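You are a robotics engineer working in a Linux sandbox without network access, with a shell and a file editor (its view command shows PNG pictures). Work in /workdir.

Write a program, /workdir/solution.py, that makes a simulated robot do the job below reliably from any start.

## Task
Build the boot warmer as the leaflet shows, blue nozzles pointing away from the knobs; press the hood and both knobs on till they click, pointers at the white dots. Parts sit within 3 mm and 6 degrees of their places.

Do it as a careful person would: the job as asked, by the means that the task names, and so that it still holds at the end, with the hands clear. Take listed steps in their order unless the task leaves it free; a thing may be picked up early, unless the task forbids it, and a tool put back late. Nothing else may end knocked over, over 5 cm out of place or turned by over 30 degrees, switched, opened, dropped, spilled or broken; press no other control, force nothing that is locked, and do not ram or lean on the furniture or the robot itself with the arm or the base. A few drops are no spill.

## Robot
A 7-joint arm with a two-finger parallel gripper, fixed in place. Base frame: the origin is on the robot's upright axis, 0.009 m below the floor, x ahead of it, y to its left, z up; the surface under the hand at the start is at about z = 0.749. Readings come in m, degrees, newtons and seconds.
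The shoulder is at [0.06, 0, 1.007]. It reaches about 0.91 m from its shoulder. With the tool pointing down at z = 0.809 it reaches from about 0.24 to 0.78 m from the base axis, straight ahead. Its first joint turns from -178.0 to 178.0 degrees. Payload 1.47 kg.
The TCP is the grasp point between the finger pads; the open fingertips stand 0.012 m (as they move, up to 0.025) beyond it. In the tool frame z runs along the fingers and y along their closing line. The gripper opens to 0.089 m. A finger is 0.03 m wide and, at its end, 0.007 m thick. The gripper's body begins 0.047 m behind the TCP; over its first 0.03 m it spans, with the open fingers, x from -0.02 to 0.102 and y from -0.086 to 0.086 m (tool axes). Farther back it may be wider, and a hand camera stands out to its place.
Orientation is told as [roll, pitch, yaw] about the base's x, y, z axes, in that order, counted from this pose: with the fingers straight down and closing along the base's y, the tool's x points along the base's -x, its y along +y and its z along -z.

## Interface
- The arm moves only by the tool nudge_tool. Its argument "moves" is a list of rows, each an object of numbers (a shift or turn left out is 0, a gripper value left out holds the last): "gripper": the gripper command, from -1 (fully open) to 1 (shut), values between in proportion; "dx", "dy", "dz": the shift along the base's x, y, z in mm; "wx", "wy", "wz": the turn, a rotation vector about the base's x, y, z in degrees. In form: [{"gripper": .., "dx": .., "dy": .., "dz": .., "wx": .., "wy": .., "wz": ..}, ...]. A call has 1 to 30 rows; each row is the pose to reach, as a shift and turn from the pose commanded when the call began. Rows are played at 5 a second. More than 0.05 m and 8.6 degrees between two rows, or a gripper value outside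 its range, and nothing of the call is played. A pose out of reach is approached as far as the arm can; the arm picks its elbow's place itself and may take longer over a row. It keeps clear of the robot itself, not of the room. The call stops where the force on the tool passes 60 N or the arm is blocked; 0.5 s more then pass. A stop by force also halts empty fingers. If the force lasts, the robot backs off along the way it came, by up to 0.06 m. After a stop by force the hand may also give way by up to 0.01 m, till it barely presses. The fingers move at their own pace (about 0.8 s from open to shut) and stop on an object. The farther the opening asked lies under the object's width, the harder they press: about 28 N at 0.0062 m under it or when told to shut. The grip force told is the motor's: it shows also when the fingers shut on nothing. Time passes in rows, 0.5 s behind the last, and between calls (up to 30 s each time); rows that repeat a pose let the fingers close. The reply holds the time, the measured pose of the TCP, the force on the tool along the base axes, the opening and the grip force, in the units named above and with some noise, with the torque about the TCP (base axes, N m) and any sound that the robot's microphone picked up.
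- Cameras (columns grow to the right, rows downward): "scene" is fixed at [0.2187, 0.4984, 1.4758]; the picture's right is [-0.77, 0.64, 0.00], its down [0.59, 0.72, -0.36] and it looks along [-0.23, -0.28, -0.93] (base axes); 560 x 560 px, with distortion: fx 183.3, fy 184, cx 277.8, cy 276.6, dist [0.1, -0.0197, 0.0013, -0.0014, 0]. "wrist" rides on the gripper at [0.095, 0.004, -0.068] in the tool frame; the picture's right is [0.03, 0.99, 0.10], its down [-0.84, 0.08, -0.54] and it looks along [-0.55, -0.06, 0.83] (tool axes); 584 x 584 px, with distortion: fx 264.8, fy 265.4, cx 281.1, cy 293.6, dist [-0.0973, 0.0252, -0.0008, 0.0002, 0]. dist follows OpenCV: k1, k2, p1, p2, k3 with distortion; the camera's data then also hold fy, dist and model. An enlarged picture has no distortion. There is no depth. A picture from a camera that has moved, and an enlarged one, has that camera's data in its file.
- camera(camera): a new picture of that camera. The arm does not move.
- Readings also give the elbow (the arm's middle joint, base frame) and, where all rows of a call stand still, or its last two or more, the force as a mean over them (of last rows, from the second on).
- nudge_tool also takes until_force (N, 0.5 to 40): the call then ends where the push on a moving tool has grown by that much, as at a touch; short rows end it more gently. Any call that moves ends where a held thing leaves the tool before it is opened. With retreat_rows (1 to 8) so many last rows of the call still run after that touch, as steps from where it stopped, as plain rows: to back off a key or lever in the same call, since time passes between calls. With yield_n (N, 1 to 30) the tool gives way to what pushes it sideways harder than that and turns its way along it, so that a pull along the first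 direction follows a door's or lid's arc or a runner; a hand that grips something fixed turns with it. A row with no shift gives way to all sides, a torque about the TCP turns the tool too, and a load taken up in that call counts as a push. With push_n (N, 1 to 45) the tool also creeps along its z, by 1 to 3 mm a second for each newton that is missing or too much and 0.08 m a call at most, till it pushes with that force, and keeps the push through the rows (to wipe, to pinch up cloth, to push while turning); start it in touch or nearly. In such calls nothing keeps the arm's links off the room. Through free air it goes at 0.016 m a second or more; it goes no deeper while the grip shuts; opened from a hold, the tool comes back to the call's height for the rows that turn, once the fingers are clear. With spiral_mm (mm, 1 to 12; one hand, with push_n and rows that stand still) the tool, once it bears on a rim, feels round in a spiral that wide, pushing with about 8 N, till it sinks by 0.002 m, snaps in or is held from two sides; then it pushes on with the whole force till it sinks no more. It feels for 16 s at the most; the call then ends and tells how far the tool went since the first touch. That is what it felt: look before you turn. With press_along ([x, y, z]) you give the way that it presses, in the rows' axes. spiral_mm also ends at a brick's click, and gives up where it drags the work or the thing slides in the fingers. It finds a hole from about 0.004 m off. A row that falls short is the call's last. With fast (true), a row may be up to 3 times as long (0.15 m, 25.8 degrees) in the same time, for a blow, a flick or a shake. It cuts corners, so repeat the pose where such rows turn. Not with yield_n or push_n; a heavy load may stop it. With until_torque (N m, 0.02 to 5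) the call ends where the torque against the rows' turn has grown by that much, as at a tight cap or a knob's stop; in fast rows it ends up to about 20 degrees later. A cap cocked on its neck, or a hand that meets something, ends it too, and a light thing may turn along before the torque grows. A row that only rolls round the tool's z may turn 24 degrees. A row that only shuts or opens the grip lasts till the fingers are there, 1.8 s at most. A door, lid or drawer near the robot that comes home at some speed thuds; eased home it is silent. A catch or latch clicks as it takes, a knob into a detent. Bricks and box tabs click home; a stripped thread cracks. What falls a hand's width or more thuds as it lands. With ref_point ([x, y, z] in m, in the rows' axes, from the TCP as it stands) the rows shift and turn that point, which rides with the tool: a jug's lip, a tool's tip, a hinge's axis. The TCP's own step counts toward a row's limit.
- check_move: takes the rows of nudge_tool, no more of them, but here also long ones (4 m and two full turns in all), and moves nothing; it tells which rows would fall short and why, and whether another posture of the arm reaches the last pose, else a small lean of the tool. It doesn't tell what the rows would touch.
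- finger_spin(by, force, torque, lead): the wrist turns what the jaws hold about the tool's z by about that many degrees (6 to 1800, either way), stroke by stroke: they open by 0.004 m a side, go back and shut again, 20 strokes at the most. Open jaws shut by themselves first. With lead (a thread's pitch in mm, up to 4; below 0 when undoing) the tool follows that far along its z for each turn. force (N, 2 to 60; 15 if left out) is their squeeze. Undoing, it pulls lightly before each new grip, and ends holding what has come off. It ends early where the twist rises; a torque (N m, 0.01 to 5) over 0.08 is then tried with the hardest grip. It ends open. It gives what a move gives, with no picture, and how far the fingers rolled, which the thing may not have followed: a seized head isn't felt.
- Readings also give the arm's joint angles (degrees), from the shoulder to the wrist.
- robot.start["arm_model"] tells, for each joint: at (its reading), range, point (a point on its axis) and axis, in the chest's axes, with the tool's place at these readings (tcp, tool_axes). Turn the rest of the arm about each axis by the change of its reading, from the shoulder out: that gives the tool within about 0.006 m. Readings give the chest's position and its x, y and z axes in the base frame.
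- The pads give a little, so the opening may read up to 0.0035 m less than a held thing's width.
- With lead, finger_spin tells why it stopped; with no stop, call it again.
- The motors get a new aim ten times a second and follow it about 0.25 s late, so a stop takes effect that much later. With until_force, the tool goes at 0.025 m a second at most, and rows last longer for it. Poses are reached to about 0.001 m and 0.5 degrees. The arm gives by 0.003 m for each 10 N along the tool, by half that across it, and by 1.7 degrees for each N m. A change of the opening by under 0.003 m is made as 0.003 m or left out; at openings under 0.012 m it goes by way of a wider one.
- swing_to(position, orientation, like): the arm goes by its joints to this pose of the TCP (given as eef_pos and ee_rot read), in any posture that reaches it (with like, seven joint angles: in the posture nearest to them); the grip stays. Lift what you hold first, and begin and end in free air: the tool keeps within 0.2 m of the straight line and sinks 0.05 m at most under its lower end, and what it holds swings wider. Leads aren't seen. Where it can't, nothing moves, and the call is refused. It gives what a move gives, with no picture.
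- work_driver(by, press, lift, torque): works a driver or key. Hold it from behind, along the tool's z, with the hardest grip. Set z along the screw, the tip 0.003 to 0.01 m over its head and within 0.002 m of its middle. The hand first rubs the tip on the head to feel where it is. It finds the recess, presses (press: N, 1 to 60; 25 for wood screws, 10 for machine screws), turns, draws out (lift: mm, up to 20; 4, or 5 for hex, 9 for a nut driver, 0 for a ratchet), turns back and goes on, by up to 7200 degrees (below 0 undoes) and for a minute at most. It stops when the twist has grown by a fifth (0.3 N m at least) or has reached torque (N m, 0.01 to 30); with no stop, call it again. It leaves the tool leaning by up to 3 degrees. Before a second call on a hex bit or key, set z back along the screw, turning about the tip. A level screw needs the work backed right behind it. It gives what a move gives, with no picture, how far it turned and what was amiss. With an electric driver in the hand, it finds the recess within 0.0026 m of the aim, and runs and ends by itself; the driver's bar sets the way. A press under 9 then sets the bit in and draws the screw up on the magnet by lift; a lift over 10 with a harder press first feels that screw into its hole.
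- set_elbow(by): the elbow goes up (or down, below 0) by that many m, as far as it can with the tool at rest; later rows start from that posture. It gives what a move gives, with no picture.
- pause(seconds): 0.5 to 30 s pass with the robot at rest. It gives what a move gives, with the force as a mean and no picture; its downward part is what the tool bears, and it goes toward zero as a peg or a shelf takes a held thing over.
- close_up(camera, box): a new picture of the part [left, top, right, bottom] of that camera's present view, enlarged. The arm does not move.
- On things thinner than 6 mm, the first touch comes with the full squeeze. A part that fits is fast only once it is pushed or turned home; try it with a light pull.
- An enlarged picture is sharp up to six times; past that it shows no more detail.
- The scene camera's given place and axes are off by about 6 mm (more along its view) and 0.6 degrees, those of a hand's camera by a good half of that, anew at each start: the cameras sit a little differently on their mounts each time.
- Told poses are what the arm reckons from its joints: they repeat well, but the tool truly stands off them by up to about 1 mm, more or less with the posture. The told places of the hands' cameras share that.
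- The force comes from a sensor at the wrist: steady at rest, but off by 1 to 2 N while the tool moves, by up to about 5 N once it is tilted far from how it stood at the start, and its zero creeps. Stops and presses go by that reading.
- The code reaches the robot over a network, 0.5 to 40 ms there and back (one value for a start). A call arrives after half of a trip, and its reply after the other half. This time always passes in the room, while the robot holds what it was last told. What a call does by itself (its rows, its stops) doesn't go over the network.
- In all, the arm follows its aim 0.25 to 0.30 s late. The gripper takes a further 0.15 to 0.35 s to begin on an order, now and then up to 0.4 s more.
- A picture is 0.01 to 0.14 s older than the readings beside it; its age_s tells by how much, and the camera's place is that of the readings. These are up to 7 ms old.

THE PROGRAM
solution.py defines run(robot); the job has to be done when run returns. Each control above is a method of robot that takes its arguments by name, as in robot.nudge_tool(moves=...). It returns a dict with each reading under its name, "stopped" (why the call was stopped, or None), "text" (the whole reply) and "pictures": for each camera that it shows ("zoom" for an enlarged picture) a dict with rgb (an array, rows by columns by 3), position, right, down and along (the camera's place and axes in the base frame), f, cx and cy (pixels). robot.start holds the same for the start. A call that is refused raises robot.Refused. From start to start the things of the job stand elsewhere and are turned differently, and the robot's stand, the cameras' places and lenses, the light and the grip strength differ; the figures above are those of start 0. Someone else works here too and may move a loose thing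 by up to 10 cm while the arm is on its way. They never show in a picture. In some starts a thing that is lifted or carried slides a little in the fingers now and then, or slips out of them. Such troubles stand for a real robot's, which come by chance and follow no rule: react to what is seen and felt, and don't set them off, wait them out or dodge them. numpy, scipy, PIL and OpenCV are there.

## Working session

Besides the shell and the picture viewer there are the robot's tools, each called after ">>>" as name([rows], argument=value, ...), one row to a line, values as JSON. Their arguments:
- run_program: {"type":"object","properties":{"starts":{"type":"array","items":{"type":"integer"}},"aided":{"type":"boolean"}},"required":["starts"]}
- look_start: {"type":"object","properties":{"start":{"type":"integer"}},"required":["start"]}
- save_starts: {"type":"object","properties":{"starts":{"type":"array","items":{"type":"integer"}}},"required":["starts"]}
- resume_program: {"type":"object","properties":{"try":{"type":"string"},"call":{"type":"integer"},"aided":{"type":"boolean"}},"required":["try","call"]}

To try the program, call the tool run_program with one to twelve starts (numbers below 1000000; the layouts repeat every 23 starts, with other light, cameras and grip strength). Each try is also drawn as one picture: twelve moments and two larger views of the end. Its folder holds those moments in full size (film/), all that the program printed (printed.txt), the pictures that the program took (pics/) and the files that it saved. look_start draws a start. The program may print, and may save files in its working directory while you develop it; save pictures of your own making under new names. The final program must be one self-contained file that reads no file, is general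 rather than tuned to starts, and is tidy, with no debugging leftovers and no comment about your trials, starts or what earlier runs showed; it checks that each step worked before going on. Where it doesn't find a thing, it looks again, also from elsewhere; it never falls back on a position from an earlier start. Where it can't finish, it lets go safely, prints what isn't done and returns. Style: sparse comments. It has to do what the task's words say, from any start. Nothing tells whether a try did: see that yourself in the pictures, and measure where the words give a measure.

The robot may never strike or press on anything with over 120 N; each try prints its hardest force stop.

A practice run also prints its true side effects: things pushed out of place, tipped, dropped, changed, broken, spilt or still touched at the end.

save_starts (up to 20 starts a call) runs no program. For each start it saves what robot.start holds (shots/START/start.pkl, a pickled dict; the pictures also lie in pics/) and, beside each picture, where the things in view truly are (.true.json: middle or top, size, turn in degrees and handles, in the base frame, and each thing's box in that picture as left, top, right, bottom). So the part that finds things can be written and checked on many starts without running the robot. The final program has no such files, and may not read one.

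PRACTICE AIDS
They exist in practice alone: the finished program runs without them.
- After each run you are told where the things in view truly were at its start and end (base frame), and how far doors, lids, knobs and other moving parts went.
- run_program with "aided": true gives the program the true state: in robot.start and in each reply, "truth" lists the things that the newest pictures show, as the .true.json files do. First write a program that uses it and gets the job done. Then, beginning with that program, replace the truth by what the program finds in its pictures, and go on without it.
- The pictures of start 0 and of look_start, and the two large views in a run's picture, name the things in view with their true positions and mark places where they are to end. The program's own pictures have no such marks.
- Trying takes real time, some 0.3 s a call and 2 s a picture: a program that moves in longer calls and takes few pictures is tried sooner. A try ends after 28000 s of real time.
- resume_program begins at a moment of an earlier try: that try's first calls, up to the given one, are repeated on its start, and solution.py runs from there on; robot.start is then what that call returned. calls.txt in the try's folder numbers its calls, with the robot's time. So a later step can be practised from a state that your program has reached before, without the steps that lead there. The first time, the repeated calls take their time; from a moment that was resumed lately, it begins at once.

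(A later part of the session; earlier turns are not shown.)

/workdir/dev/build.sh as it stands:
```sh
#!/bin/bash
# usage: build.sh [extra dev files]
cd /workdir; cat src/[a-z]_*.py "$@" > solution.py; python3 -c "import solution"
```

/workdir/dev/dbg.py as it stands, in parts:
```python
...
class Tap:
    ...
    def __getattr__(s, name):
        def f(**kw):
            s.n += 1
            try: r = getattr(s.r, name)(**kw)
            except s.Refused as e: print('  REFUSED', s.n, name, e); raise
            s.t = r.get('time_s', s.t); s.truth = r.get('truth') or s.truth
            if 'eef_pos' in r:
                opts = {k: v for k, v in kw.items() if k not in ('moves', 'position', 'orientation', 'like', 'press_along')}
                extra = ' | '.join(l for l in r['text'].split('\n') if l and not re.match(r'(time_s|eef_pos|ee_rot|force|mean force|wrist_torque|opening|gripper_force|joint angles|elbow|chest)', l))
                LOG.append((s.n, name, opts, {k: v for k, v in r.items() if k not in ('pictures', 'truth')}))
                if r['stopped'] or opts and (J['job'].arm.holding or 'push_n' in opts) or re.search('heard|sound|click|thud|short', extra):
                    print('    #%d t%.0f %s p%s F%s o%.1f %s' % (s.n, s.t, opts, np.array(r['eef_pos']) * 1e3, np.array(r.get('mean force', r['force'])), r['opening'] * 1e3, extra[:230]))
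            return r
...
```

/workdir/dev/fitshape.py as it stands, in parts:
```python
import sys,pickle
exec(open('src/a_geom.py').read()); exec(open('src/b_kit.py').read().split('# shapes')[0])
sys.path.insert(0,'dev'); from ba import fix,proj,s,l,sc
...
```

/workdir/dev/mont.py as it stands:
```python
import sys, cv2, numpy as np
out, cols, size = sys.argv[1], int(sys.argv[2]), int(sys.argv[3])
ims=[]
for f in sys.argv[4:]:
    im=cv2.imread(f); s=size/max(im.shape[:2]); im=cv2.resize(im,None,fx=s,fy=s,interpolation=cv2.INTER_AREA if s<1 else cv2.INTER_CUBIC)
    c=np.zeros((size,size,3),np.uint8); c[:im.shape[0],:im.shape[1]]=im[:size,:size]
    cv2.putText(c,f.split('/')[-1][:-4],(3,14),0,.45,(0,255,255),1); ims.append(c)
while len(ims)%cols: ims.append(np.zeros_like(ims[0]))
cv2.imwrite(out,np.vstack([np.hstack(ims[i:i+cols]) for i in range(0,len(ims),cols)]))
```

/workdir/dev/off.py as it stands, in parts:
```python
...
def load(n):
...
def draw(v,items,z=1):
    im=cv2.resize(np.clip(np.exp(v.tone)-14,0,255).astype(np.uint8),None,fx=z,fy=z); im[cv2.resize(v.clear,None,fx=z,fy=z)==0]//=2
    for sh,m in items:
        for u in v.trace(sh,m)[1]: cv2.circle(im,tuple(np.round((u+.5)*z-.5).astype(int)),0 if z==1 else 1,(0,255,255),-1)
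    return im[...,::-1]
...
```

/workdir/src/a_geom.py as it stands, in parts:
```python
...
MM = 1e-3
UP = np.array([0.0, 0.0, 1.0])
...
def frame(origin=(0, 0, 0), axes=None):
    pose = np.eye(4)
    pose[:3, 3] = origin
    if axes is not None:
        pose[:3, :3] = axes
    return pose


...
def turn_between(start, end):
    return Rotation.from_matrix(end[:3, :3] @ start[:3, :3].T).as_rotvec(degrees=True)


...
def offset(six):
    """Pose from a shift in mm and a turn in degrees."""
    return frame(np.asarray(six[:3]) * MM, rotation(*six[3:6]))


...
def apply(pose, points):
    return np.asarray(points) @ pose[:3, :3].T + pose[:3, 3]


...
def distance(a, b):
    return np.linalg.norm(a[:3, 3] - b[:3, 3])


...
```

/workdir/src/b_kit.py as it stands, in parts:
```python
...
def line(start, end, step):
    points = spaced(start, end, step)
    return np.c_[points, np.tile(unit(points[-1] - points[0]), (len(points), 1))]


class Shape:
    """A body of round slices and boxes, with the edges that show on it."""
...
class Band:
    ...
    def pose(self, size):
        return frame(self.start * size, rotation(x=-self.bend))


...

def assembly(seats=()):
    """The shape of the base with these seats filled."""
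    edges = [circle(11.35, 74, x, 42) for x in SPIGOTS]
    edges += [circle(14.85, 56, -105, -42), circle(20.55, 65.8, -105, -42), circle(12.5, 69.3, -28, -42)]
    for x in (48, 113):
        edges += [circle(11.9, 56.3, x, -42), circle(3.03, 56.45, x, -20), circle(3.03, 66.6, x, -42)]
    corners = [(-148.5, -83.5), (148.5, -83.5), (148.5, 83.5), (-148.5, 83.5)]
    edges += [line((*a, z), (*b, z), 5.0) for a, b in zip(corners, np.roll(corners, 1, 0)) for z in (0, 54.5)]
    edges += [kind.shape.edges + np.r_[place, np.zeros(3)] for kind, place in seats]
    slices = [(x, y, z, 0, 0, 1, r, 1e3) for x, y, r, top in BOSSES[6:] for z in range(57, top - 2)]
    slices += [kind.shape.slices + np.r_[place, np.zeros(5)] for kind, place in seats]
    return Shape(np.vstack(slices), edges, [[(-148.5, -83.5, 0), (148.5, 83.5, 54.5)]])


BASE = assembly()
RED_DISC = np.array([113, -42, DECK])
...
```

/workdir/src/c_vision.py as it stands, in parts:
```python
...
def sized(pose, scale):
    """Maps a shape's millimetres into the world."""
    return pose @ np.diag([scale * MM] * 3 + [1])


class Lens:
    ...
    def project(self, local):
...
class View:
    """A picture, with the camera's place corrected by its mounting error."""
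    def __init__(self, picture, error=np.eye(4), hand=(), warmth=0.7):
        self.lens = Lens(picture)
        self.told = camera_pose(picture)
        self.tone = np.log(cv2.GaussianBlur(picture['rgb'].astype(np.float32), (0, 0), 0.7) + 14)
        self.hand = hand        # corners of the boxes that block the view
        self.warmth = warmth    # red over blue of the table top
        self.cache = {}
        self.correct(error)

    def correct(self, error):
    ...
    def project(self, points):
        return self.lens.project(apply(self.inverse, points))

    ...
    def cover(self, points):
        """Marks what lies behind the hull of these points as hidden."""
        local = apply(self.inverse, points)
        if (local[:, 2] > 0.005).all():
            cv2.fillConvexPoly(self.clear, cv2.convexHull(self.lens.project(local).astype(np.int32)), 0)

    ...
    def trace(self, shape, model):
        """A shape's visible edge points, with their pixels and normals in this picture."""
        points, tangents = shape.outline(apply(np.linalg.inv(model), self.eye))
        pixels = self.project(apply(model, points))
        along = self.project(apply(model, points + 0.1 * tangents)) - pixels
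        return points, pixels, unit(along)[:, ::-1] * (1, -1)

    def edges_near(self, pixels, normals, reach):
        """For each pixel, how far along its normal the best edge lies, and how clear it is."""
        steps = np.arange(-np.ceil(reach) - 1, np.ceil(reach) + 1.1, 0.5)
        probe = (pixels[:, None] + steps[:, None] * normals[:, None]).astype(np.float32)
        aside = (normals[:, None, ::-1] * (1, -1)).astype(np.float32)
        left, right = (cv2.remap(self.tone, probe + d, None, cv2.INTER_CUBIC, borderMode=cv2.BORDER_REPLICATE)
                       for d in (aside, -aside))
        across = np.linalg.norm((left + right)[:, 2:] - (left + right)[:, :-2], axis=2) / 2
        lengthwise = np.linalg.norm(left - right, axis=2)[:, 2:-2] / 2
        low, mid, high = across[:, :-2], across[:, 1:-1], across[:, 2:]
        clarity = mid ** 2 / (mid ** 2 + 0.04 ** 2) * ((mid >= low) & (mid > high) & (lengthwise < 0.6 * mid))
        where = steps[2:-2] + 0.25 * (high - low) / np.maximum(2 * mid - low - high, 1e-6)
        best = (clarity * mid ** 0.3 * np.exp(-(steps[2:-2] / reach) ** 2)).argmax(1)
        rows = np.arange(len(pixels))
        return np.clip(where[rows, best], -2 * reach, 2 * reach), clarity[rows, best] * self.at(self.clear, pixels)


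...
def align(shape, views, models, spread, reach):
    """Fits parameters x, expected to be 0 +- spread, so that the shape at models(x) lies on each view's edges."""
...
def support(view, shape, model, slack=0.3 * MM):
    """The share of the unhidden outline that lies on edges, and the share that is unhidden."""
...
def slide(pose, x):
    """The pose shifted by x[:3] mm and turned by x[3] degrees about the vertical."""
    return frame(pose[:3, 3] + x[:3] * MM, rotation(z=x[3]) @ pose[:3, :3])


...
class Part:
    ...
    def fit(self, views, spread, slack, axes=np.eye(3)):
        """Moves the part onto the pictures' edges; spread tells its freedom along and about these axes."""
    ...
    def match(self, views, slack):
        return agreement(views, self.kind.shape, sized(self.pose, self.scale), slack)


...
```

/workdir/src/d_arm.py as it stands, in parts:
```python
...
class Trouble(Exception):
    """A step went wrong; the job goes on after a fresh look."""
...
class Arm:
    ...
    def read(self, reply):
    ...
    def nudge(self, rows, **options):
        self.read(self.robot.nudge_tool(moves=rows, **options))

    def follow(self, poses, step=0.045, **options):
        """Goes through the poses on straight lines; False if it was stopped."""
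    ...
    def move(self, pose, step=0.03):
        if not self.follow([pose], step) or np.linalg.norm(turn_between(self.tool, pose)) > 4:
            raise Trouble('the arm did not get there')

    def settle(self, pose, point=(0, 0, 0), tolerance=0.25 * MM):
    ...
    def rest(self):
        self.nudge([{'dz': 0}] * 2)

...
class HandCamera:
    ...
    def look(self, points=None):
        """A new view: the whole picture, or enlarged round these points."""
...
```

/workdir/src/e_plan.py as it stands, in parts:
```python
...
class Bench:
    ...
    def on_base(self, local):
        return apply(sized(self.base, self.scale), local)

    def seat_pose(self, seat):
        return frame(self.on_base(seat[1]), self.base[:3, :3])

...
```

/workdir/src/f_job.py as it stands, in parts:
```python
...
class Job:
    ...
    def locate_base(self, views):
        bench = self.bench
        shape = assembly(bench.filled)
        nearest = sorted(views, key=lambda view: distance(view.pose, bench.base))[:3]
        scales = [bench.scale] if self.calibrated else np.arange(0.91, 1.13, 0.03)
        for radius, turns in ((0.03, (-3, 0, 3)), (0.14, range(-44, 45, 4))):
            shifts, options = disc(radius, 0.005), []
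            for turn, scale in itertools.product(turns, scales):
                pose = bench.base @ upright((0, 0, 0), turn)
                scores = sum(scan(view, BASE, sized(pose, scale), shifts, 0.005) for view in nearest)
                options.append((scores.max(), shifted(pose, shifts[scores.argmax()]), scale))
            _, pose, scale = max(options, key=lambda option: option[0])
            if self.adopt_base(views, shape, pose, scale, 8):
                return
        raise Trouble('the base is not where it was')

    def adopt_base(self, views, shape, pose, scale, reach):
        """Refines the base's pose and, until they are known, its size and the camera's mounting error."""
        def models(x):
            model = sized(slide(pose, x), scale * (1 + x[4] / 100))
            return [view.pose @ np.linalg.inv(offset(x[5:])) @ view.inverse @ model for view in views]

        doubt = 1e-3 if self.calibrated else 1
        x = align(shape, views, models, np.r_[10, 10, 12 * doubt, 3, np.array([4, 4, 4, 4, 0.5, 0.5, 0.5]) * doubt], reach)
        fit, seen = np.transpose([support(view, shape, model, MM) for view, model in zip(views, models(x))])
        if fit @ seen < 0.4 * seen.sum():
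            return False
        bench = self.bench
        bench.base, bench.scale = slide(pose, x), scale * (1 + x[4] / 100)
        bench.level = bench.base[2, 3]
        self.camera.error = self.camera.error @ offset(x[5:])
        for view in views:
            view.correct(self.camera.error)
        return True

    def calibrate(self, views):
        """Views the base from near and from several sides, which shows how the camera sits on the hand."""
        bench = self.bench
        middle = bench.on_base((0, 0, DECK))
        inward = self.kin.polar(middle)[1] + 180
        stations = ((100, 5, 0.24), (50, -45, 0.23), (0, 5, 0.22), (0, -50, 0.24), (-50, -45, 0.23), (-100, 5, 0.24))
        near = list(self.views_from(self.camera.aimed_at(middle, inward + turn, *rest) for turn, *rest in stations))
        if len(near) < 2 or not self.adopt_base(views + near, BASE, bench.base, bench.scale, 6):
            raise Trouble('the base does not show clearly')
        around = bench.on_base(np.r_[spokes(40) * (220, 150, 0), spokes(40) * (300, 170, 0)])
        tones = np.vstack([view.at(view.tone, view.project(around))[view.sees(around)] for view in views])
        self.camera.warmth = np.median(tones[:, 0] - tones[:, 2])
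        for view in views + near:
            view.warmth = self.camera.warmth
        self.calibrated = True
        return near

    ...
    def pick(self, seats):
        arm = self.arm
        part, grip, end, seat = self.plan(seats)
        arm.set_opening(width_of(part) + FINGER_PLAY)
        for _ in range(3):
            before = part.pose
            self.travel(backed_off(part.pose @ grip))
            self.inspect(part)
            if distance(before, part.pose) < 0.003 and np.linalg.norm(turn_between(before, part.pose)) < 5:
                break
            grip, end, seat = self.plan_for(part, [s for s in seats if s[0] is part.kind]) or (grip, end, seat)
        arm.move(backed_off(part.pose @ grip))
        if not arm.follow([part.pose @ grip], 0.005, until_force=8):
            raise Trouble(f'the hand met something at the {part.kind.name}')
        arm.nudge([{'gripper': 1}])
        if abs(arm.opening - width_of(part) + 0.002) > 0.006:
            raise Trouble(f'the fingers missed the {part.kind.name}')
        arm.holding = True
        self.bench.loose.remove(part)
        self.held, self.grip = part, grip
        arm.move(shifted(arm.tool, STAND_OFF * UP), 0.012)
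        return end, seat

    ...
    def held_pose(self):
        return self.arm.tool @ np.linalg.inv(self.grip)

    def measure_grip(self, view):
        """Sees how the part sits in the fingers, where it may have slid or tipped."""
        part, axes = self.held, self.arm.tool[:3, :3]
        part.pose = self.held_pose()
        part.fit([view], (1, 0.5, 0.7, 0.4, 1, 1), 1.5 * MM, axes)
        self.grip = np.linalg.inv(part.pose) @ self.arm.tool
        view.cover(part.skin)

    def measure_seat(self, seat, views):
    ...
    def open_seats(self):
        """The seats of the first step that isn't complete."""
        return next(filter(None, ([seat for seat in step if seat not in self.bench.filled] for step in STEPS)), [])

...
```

```bash
cd /workdir && ls runs/009_start46/film; python3 - <<'EOF'
import pickle
st,EV,LOG,_=pickle.load(open('/workdir/runs/009_start46/ev.pkl','rb'))
for n,name,o,r in LOG:
    if n in (114,115,116,169,170,171): print(n,name,o,r['text'].replace('\n',' ; ')[:700].replace('chest','c'))
print([(e[0][:6],e[1][5]) for e in EV])
EOF
ls runs/009_start46/pics | grep png | tr '\n' ' '
```

```text
00_0s.png
01_13s.png
02_29s.png
03_41s.png
04_60s.png
05_90s.png
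06_109s.png
07_132s.png
08_159s.png
09_180s.png
10_227s.png
11_266s.png
114 nudge_tool {'push_n': 45} time_s: 162.0 ; eef_pos: [0.1909, 0.4996, 0.828] ; ee_rot: [-0.1, -0.4, -8.5] ; force: [-0.8, -4.4, 3.1] ; mean force: [-2.52, -12.69, 20.29] ; wrist_torque: [-0.09, -0.11, -0.01] ; opening: 0.0553 ; gripper_force: 27.8 ; joint angles: [61.9, 20.0, 14.4, 116.3, -7.4, 44.7, -90.8] ; elbow: [0.118, 0.1362, 1.2651] ; joints allow a turn about the tool's z of: [290.0, -120.0] ; c position: [-0.0002, -0.0001, 1.0071] ; c axes: [[1.0, 0.0, 0.0], [0.0, 1.0, 0.0002], [0.0, -0.0002, 1.0]] ; stops so far: 2, the hardest at 60 N ; stopped in row 5: the force on the tool passed its limit at 60 N (the readings are from after the stop); the commanded pose is now the measured one
115 nudge_tool {} time_s: 163.8 ; eef_pos: [0.1909, 0.4996, 0.828] ; ee_rot: [-0.1, -0.4, -8.5] ; force: [-0.7, 0.2, -0.3] ; mean force: [-0.52, 0.16, -0.26] ; wrist_torque: [-0.03, -0.11, 0.0] ; opening: 0.0668 ; gripper_force: 0.0 ; joint angles: [61.8, 19.9, 14.4, 116.4, -7.4, 44.6, -90.9] ; elbow: [0.118, 0.1362, 1.2651] ; joints allow a turn about the tool's z of: [290.0, -120.0] ; c position: [-0.0002, 0.0001, 1.0071] ; c axes: [[1.0, 0.0, 0.0], [0.0, 1.0, 0.0], [0.0, 0.0, 1.0]] ; stops so far: 2, the hardest at 60 N
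116 nudge_tool {} time_s: 165.3 ; eef_pos: [0.1906, 0.4996, 0.8877] ; ee_rot: [-0.1, -0.4, -8.5] ; force: [-0.5, 0.5, -0.4] ; wrist_torque: [-0.06, -0.07, -0.01] ; opening: 0.0668 ; gripper_force: 0.1 ; joint angles: [60.6, 14.2, 15.9, 113.3, -5.3, 53.2, -92.3] ; elbow: [0.107, 0.1119, 1.2791] ; joints allow a turn about the tool's z of: [270.0, -120.0] ; c position: [-0.0002, 0.0001, 1.0071] ; c axes: [[1.0, 0.0, 0.0], [0.0, 1.0, 0.0], [0.0, 0.0, 1.0]] ; stops so far: 2, the hardest at 60 N
169 nudge_tool {'push_n': 45} time_s: 262.1 ; eef_pos: [0.3132, 0.4058, 0.8308] ; ee_rot: [0.1, 0.0, -97.6] ; force: [-10.6, -15.9, 47.2] ; mean force: [-9.47, -12.53, 43.73] ; wrist_torque: [-0.6, 0.94, 0.2] ; opening: 0.0295 ; gripper_force: 27.5 ; joint angles: [42.9, 13.5, 15.5, 125.1, -5.4, 42.0, -20.4] ; elbow: [0.137, 0.09, 1.28] ; joints allow a turn about the tool's z of: [230.0, -190.0] ; c position: [-0.0007, -0.0005, 1.0069] ; c axes: [[1.0, 0.0, 0.0007], [0.0, 1.0, 0.0008], [-0.0007, -0.0008, 1.0]] ; stops so far: 2, the hardest at 60 N
170 nudge_tool {} time_s: 264.3 ; eef_pos: [0.3131, 0.4057, 0.832] ; ee_rot: [0.1, 0.1, -97.6] ; force: [-0.7, 0.2, 0.1] ; mean force: [-0.65, 0.28, 0.44] ; wrist_torque: [-0.03, -0.1, 0.0] ; opening: 0.0405 ; gripper_force: 0.0 ; joint angles: [42.7, 13.1, 15.6, 125.5, -5.3, 41.9, -20.5] ; elbow: [0.135, 0.089, 1.2811] ; joints allow a turn about the tool's z of: [200.0, -190.0] ; c position: [0.0001, 0.0001, 1.0071] ; c axes: [[1.0, 0.0, 0.0], [0.0, 1.0, 0.0], [0.0, 0.0, 1.0]] ; stops so far: 2, the hardest at 60 N
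171 nudge_tool {} time_s: 265.9 ; eef_pos: [0.3115, 0.4023, 0.8677] ; ee_rot: [0.1, 0.2, -97.6] ; force: [-0.5, -0.1, -0.4] ; wrist_torque: [0.01, -0.08, 0.0] ; opening: 0.0405 ; gripper_force: 0.1 ; joint angles: [41.9, 8.5, 16.4, 124.5, -3.3, 47.2, -21.9] ; elbow: [0.119, 0.0731, 1.289] ; joints allow a turn about the tool's z of: [200.0, -190.0] ; c position: [0.0001, 0.0001, 1.0071] ; c axes: [[1.0, 0.0, 0.0], [0.0, 1.0, 0.0], [0.0, 0.0, 1.0]] ; stops so far: 2, the hardest at 60 N
[('views_', 6), ('views_', 11), ('views_', 16), ('views_', 22), ('views_', 27), ('views_', 32), ('views_', 37), ('views_', 42), ('views_', 47), ('views_', 52), ('views_', 57), ('views_', 62), ('inspec', 68), ('place', 77), ('place', 78), ('inspec', 92), ('place', 103), ('place', 104), ('inspec', 122), ('place', 132), ('place', 133), ('inspec', 148), ('place', 158), ('place', 159)]
000_scene.png 000_wrist.png 001_scene.png 007_wrist.png 013_wrist.png 018_wrist.png 025_wrist.png 031_wrist.png 037_wrist.png 043_wrist.png 049_wrist.png 055_wrist.png 061_wrist.png 067_wrist.png 073_wrist.png 081_zoom.png 092_zoom.png 093_wrist.png 110_zoom.png 123_zoom.png 124_wrist.png 145_zoom.png 157_zoom.png 158_wrist.png 175_zoom.png 186_zoom.png 187_wrist.png 
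```

View /workdir/runs/009_start46/film.png

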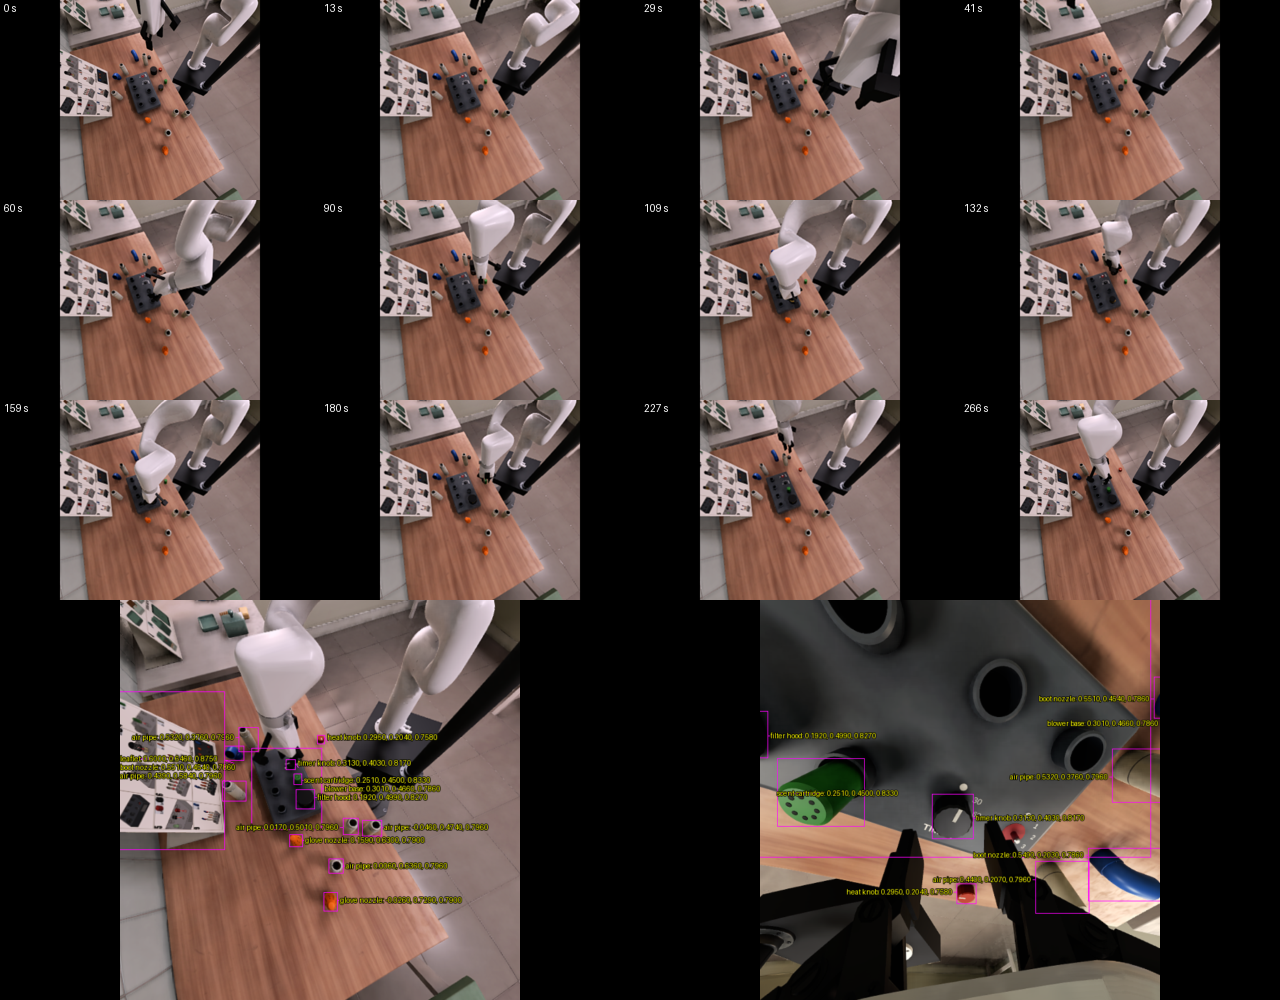

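```bash
cd /workdir && python3 dev/mont.py v/a.png 4 450 runs/009_start46/pics/{092_zoom,123_zoom,157_zoom,186_zoom,093_wrist,124_wrist,158_wrist,187_wrist}.png
```

```text
(no output)
```

View /workdir/v/a.png

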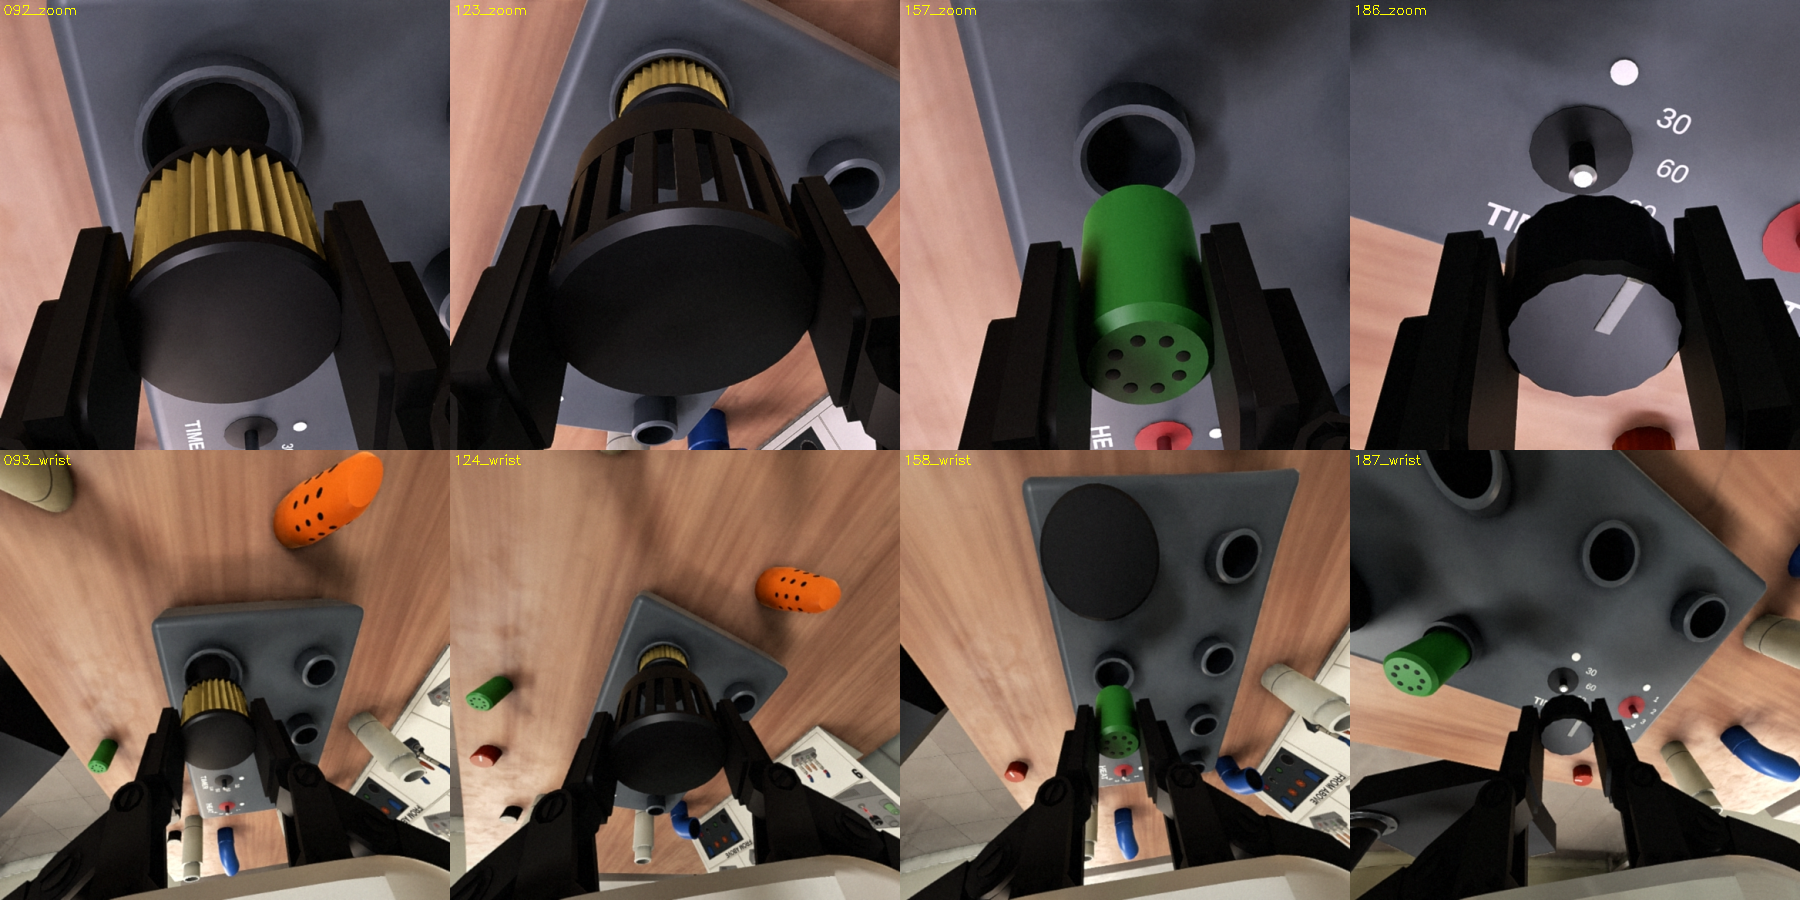

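```bash
cd /workdir && cat > dev/ev.py <<'EOF'
exec(open('/workdir/dev/off.py').read())
def unpack(o):
    if isinstance(o,tuple) and o and isinstance(o[0],str):
        if o[0]=='VIEW':
            p=dict(o[1],rgb=cv2.imdecode(o[1]['rgb'],1)); v=View(p,o[2],o[3],o[4]); v.rgb=p['rgb']; v.n=o[5]; v.err=o[2]; return v
        if o[0]=='PART': return Part(KN[o[1]],o[2],o[3])
        if o[0]=='KIND': return KN[o[1]]
    if isinstance(o,(list,tuple)): return type(o)(unpack(x) for x in o)
    return o
class Fake:
    Refused=Exception
    def __init__(s,st): s.start=st
def six(a,b):
    d=np.linalg.inv(a)@b; return np.r_[d[:3,3]/MM,turn_between(np.eye(4),d)]
class Run:
    def __init__(s,name):
        s.dir=sorted(glob.glob(f'/workdir/runs/*{name}'))[-1]; s.st,s.EV,s.LOG,s.end=pickle.load(open(s.dir+'/ev.pkl','rb'))
        w=json.load(open(s.dir+'/pics/000_wrist.json')); w['rgb']=cv2.imread(s.dir+'/pics/000_wrist.png'); w['dist']=np.array(w['dist']); s.st['pictures']={'wrist':w}
    def view(s,i): return unpack(s.EV[i][1])
    def job(s,i):
        j=Job(Fake(s.st)); b=j.bench
        b.base,b.scale,b.level,b.leaflet,b.loose,b.filled,b.footings,j.held,j.grip,j.arm.tool,j.arm.joints,j.arm.opening,j.arm.holding=unpack(s.EV[i][2] if i is not None else s.end)
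        e=s.EV[-1 if i is None else i][1]; j.camera.error=e[2]; j.camera.warmth=e[4]; j.calibrated=len(b.footings)>0; return j
    def idx(s,tag): return [i for i,e in enumerate(s.EV) if e[0]==tag]
    def at(s,n): return [i for i,e in enumerate(s.EV) if e[1][5]<=n][-1]
EOF
cat > dev/t_cal.py <<'EOF'
exec(open('/workdir/dev/ev.py').read())
for name in sys.argv[1:]:
    R=Run(name); i0=R.idx('inspect')[0]; j=R.job(i0); b=j.bench; V=[R.view(i) for i in range(i0)]
    for v in V: v.correct(j.camera.error)
    piv=b.base@frame((0,0,.056)); loc=sized(np.linalg.inv(piv)@b.base,b.scale)
    for v in V:
        x=align(BASE,[v],lambda x:[piv@offset(x)@loc],(3,3,3,.01,.01,.01),3); print(x[:3],'cam',v.inverse[:3,:3]@piv[:3,:3]@x[:3],np.round(support(v,BASE,piv@offset(x)@loc),2),'d%.2f'%distance(v.pose,piv))
    def models(x):
        m=sized(slide(b.base,x),b.scale*(1+x[4]/100)); F=np.diag([1+x[11]/100,1+x[12]/100,1,1]); F[0,2]=x[13]/265; F[1,2]=x[14]/265
        return [v.pose@F@np.linalg.inv(offset(x[5:]))@v.inverse@m for v in V]
    print(align(BASE,V,models,(10,10,10,3,4,9,9,9,1,1,1,2,2,4,4),3))
    cv2.imwrite('/workdir/v/a.png',np.hstack([draw(v,[(BASE,piv@loc)],2)[100:1000,150:1050] for v in V[-3:-1]]))
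EOF
python3 dev/t_cal.py 009_start46
```

```text
[-2.48  0.59 -2.4 ] cam [-2.31  1.26  2.31] [0.68 0.61] d0.58
[ 0.56  0.29 -0.76] cam [ 0.43 -0.44  0.76] [0.78 1.  ] d0.45
[ 0.01  1.14 -1.88] cam [ 0.34 -1.13  1.86] [0.77 1.  ] d0.45
[ 0.52  0.34 -0.6 ] cam [0.52 0.22 0.65] [0.63 0.98] d0.57
[ 0.13  0.26 -0.23] cam [ 0.25 -0.12  0.24] [0.7  0.78] d0.51
[-0.3   0.15  0.26] cam [-0.26 -0.17 -0.29] [0.81 1.  ] d0.40
[ 2.41 -0.34  2.32] cam [ 2.43 -0.78 -2.19] [0.63 0.75] d0.52
[ 0.05  0.08 -0.  ] cam [0.06 0.05 0.05] [0.8  0.99] d0.24
[-0.11 -0.24  0.15] cam [-0.26  0.01 -0.17] [0.74 0.97] d0.23
[ 0.21  0.09 -0.19] cam [ 0.2  -0.17  0.14] [0.66 1.  ] d0.22
[-0.2   0.03  0.41] cam [-0.14  0.02 -0.43] [0.8 1. ] d0.23
[ 0.02 -0.15  0.18] cam [ 0.17  0.08 -0.15] [0.8 1. ] d0.24
[ 0.02 -0.01  0.23 -0.02 -0.11 -0.07 -0.23  1.24  0.18 -0.04  0.01 -0.43 -0.33 -0.27 -1.1 ]
```

View /workdir/v/a.png

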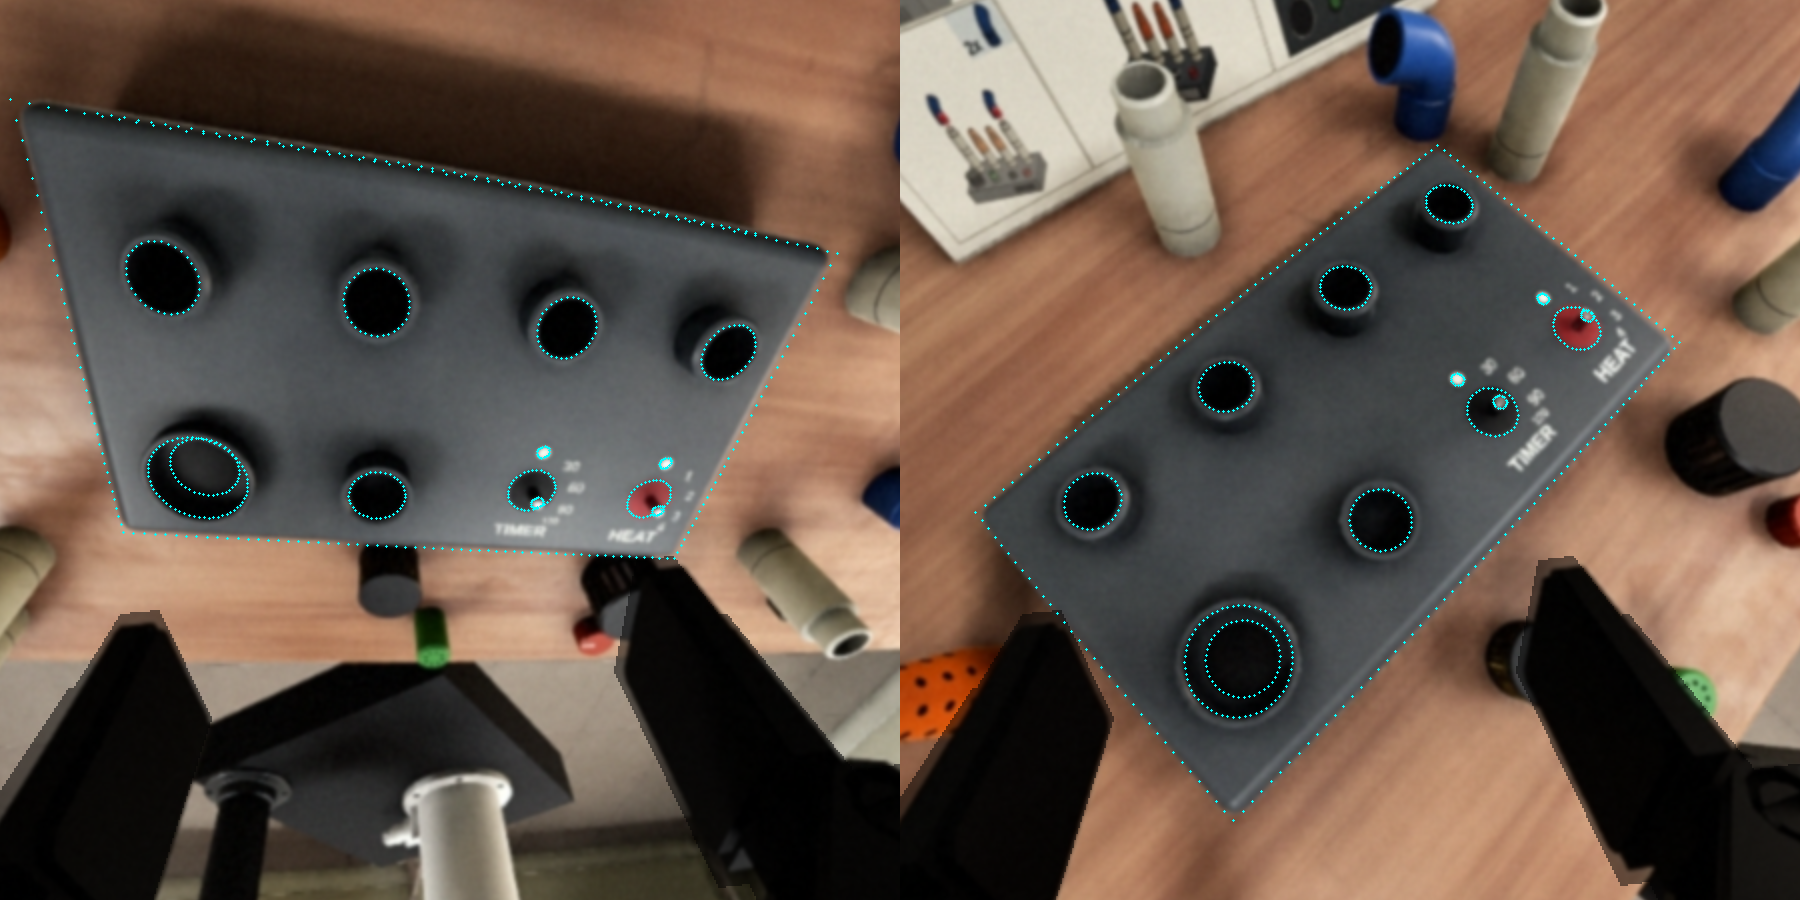

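```bash
cd /workdir && python3 - <<'EOF'
p='src/c_vision.py'; s=open(p).read()
s=s.replace("        self.tone = np.log(cv2.GaussianBlur(picture['rgb'].astype(np.float32), (0, 0), 0.7) + 14)\n","        self.image = cv2.GaussianBlur(picture['rgb'].astype(np.float32), (0, 0), 0.7) + 14\n        self.tone = np.log(self.image)\n")
old=s[s.index("        left, right = (cv2.remap"):s.index("        rows = np.arange(len(pixels))")]
s=s.replace(old,'''        left, right = (cv2.remap(self.image, probe + d, None, cv2.INTER_CUBIC, borderMode=cv2.BORDER_REPLICATE)
                       for d in (aside, -aside))
        level = (left + right) / 2
        change = level[:, 2:] - level[:, :-2]
        across = np.linalg.norm(change, axis=2)
        lengthwise = np.linalg.norm(left - right, axis=2)[:, 2:-2] / 2
        low, mid, high = across[:, :-2], across[:, 1:-1], across[:, 2:]
        contrast = np.linalg.norm(change[:, 1:-1] / level[:, 2:-2], axis=2)
        clarity = contrast ** 2 / (contrast ** 2 + 0.04 ** 2) * ((mid >= low) & (mid > high) & (lengthwise < 0.6 * mid))
        where = steps[2:-2] + 0.25 * (high - low) / np.maximum(2 * mid - low - high, 1e-6)
        best = (clarity * contrast ** 0.3 * np.exp(-(steps[2:-2] / reach) ** 2)).argmax(1)
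''')
open(p,'w').write(s)
EOF
cat > dev/t_edge.py <<'EOF'
exec(open('/workdir/dev/ev.py').read())
R=Run('009_start46'); i0=R.idx('inspect')[0]; j=R.job(i0); b=j.bench; V=[R.view(i) for i in list(range(7,i0))+[14]]
isb=(abs(BASE.edges[:,0])>148)|(abs(BASE.edges[:,1])>83)
M=Shape(BASE.slices,[BASE.edges[~isb]],BASE.boxes); E=Shape([],[BASE.edges[isb]],BASE.boxes)
piv=b.base@frame((0,0,.056)); loc=sized(np.linalg.inv(piv)@b.base,b.scale); D=[]
for v in V:
    v.correct(j.camera.error); x=align(M,[v],lambda x:[piv@offset(x)@loc],(3,3,3,.3,.3,.3),3); m=piv@offset(x)@loc; print(x)
    p,u,n=v.trace(E,m); w,c=v.edges_near(u,n,4); eye=apply(np.linalg.inv(m),v.eye)
    for P,U,N,W,C in zip(p,u,n,w,c):
        if C<.85: continue
        o=np.array([np.sign(P[0]),0,0]) if abs(P[0])>148 else np.array([0,np.sign(P[1]),0]); r=eye-P; a=np.arctan2(r@o,r[2]); nn=o*np.cos(a)-UP*np.sin(a)
        k=(v.project(apply(m,P+nn))-U)@N; D.append((P[2],np.degrees(a),W/k))
D=np.array(D)
for z in (0,54.5):
    for a in np.unique(D[D[:,0]==z,1].round()):
        d=D[(D[:,0]==z)&(D[:,1].round()==a),2]
        if len(d)>8: print(z,a,len(d),np.percentile(d,[25,50,75]))
EOF
python3 dev/t_edge.py
```

```text
[-0.04  0.06  0.71 -0.03 -0.04 -0.04]
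[-0.09 -0.29  0.89 -0.09  0.02  0.14]
[ 0.14  0.01  0.66 -0.08  0.12 -0.  ]
[-0.35 -0.    1.03  0.    0.03  0.1 ]
[ 0.06 -0.31  0.95 -0.06  0.04  0.02]
[-0.78  0.24  0.8  -0.05 -0.04 -0.01]
0 1.0 59 [0.11 0.16 0.21]
0 9.0 30 [-0.7  -0.56 -0.47]
54.5 -67.0 20 [-1.46 -1.28 -1.21]
54.5 -49.0 33 [-1.77 -1.67 -1.34]
54.5 -48.0 34 [-2.02 -1.78 -1.55]
54.5 -46.0 68 [-1.94 -1.71 -1.58]
54.5 -43.0 27 [-2.15 -1.43 -1.36]
54.5 -41.0 93 [-1.82 -1.67 -1.51]
54.5 -34.0 59 [-1.5  -0.37 -0.19]
54.5 -33.0 118 [-1.25 -0.52 -0.18]
54.5 -29.0 33 [-1.29 -1.21 -1.14]
54.5 -27.0 59 [-1.33 -1.24 -1.08]
54.5 -21.0 20 [-0.81 -0.6  -0.5 ]
54.5 -20.0 29 [-0.77 -0.61 -0.21]
54.5 -17.0 40 [-2.23 -0.75 -0.64]
54.5 -15.0 86 [-0.28 -0.    0.22]
54.5 -13.0 33 [-0.23 -0.16 -0.1 ]
54.5 -8.0 58 [-0.15 -0.05 -0.  ]
54.5 -7.0 57 [0.02 0.08 0.18]
54.5 -6.0 58 [-0.09  0.    0.12]
54.5 1.0 58 [0.8  0.85 0.92]
```

```bash
cd /workdir && python3 - <<'EOF'
p='src/b_kit.py'; s=open(p).read()
s=s.replace('''def assembly(seats=()):
    """The shape of the base with these seats filled."""''','''def assembly(seats=(), casing=False):
    """The shape of the base with these seats filled; the casing's rounded edges only serve to find it."""''')
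s=s.replace('''    corners = [(-148.5, -83.5), (148.5, -83.5), (148.5, 83.5), (-148.5, 83.5)]
    edges += [line((*a, z), (*b, z), 5.0) for a, b in zip(corners, np.roll(corners, 1, 0)) for z in (0, 54.5)]
''','''    if casing:
        corners = np.array([(-1, -1), (1, -1), (1, 1), (-1, 1)]) * (147.8, 82.8)
        edges += [line((*a, z), (*b, z), 5.0)[2:-2] for a, b in zip(corners, np.roll(corners, 1, 0)) for z in (1.5, 53.4)]
''').replace("[[(-148.5, -83.5, 0), (148.5, 83.5, 54.5)]]","[[(-147.8, -82.8, 1.5), (147.8, 82.8, 53.4)]]").replace("BASE = assembly()","BASE = assembly(casing=True)")
open(p,'w').write(s)
p='src/f_job.py'; s=open(p).read()
s=s.replace("        shape = assembly(bench.filled)\n","        shape = assembly(bench.filled, casing=True)\n").replace("self.adopt_base(views + near, BASE, bench.base, bench.scale, 6):","all(self.adopt_base(views + near, shape, bench.base, bench.scale, reach)\n                                    for shape, reach in ((BASE, 8), (assembly(), 2))):")
s=s.replace("np.array([4, 4, 4, 4, 0.5, 0.5, 0.5])","np.array([4, 4, 4, 8, 0.5, 0.5, 0.5])")
open(p,'w').write(s)
EOF
cat > dev/t_cal.py <<'EOF'
exec(open('/workdir/dev/ev.py').read())
M=assembly()
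for name in sys.argv[1:]:
    R=Run(name); i0=R.idx('inspect')[0]; j=R.job(i0); b=j.bench; V=[R.view(i) for i in range(i0)]
    for v in V: v.correct(j.camera.error)
    j.calibrated=False
    for _ in range(2): print(j.adopt_base(V,M,b.base,b.scale,2),b.base[:3,3]*1e3,round(b.scale,4),six(np.eye(4),j.camera.error))
    piv=b.base@frame((0,0,.056)); loc=sized(np.linalg.inv(piv)@b.base,b.scale)
    print(*[align(M,[v],lambda x:[piv@offset(x)@loc],(3,3,3,.01,.01,.01),3)[:3] for v in V])
    def models(x):
        m=sized(slide(b.base,x),b.scale*(1+x[4]/100)); F=np.diag([1+x[11]/100,1+x[12]/100,1,1]); F[0,2]=x[13]/265; F[1,2]=x[14]/265
        return [v.pose@F@np.linalg.inv(offset(x[5:]))@v.inverse@m for v in V]
    print('lens',align(M,V,models,(10,10,10,3,4,9,9,9,1,1,1,2,2,4,4),3))
    for i in R.idx('place')[::2]:
        k=R.job(i); k.bench.base,k.bench.scale=b.base,b.scale; k.held.scale=b.scale; W=[R.view(i),R.view(i+1)]; g=k.grip
        for v in W: v.correct(j.camera.error)
        k.measure_grip(W[0]); W[1].cover(k.held.skin); seat=min(k.open_seats(),key=lambda s:np.linalg.norm(k.bench.on_base(s[1])-k.held.middle))
        print(k.held.kind.name,-six(g,k.grip),six(k.bench.seat_pose(seat),k.measure_seat(seat,W)))
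EOF
python3 dev/t_cal.py 009_start46
```

```text
True [301.11 466.42 749.57] 1.0086 [-2.19  4.9   9.94 -0.07  0.06 -0.02]
True [301.12 466.42 749.58] 1.0086 [-2.19  4.91  9.93 -0.07  0.06 -0.02]
[ 0.07 -0.23 -0.14] [ 0.34  0.12 -0.17] [ 0.19  0.26 -0.11] [ 0.23  0.31 -0.04] [-0.11  0.15 -0.45] [-0.51 -0.06 -0.5 ] [-0.09 -0.09  0.24] [ 0.12  0.17 -0.12] [-0.07 -0.2   0.08] [ 0.17  0.01 -0.21] [-0.26  0.14  0.16] [ 0.09 -0.18  0.14]
lens [-0.   -0.01  0.05  0.   -0.04 -0.09 -0.17  0.34  0.1  -0.03 -0.   -0.11 -0.03 -0.25 -0.64]
air filter [ 0.67  0.53 -0.28  0.24 -0.43  0.  ] [ 0.14  0.56 -0.25 -0.04 -0.03 -0.04]
filter hood [-0.17  0.54  0.26 -0.05  0.35  0.  ] [-0.65  0.42  0.6   0.01 -0.01 -0.05]
scent cartridge [-0.7   0.62 -0.68  0.04 -0.78  0.  ] [ 0.17  0.69  0.36 -0.08 -0.04 -0.05]
timer knob [ 0.11  0.84 -0.42  0.13 -0.01  0.42] [ 0.5   0.26  0.06 -0.04  0.02 -0.05]
```

```bash
cd /workdir && python3 - <<'EOF'
p='src/d_arm.py'; s=open(p).read()
s=s.replace('''        if not self.follow([pose], step) or np.linalg.norm(turn_between(self.tool, pose)) > 4:
            raise Trouble('the arm did not get there')
''','''        for _ in range(3):
            self.follow([pose], step)
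            if self.stopped:
                raise Trouble('the arm was stopped')
            if distance(self.tool, pose) < 0.002 and np.linalg.norm(turn_between(self.tool, pose)) < 1:
                return
        raise Trouble('the arm did not get there')
''')
open(p,'w').write(s)
p='dev/dbg.py'; s=open(p).read()
s=s.replace("joint angles|elbow|chest)","joint|elbow|chest|stops so)").replace("extra[:230]","re.sub('; the commanded.*','',extra).replace('the force on the tool changed by as much as was asked','touch')[:200]")
open(p,'w').write(s)
EOF
cat > dev/x_prof.py <<'EOF'
def insert(self, home, goal):
    arm = self.arm; arm.rest(); f0 = arm.force; o = []
    for i in range(70):
        z = (self.held_pose()[2, 3] - goal[2, 3]) / MM
        arm.nudge([{'dz': -2.0 if z > 8 and (arm.force - f0)[2] < 1.5 else -1.0}]); h = LOG[-1][3].get('heard', '')
        f = arm.force - f0; x = six(goal, self.held_pose()); 
        if np.linalg.norm(f) > 1.5 or h: o.append('%.1f:%.0f(%.0f,%.0f)%s' % (x[2], f[2], f[0], f[1], h))
        if f[2] > 17 or (h and f[2] > 6) or (x[2] < 1 and f[2] > 8 and not self.held.kind.clicks): break
    print('  PROFILE', self.held.kind.name, x[:2], ' '.join(o))
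    arm.nudge([{'dz': float(f[2] / 2.3)}])
Job.insert = insert
_rel = Job.release
def release(self):
    p = self.held; p.pose = self.held_pose(); _rel(self); self.arm.rest(); v = self.camera.look(p.skin); b = p.pose
    p.fit([v], (1, 1, 2, 1, 1, 3), 2 * MM); print('  after', six(b, p.pose), 'on base', apply(np.linalg.inv(sized(self.bench.base, p.scale)), p.pose[:3, 3]), 'yaw %.1f' % six(self.bench.base, p.pose)[5], 'm%.2f' % p.match([v], .5 * MM))
Job.release = release
EOF
dev/build.sh dev/dbg.py dev/x_prof.py
```

```text
(no output)
```

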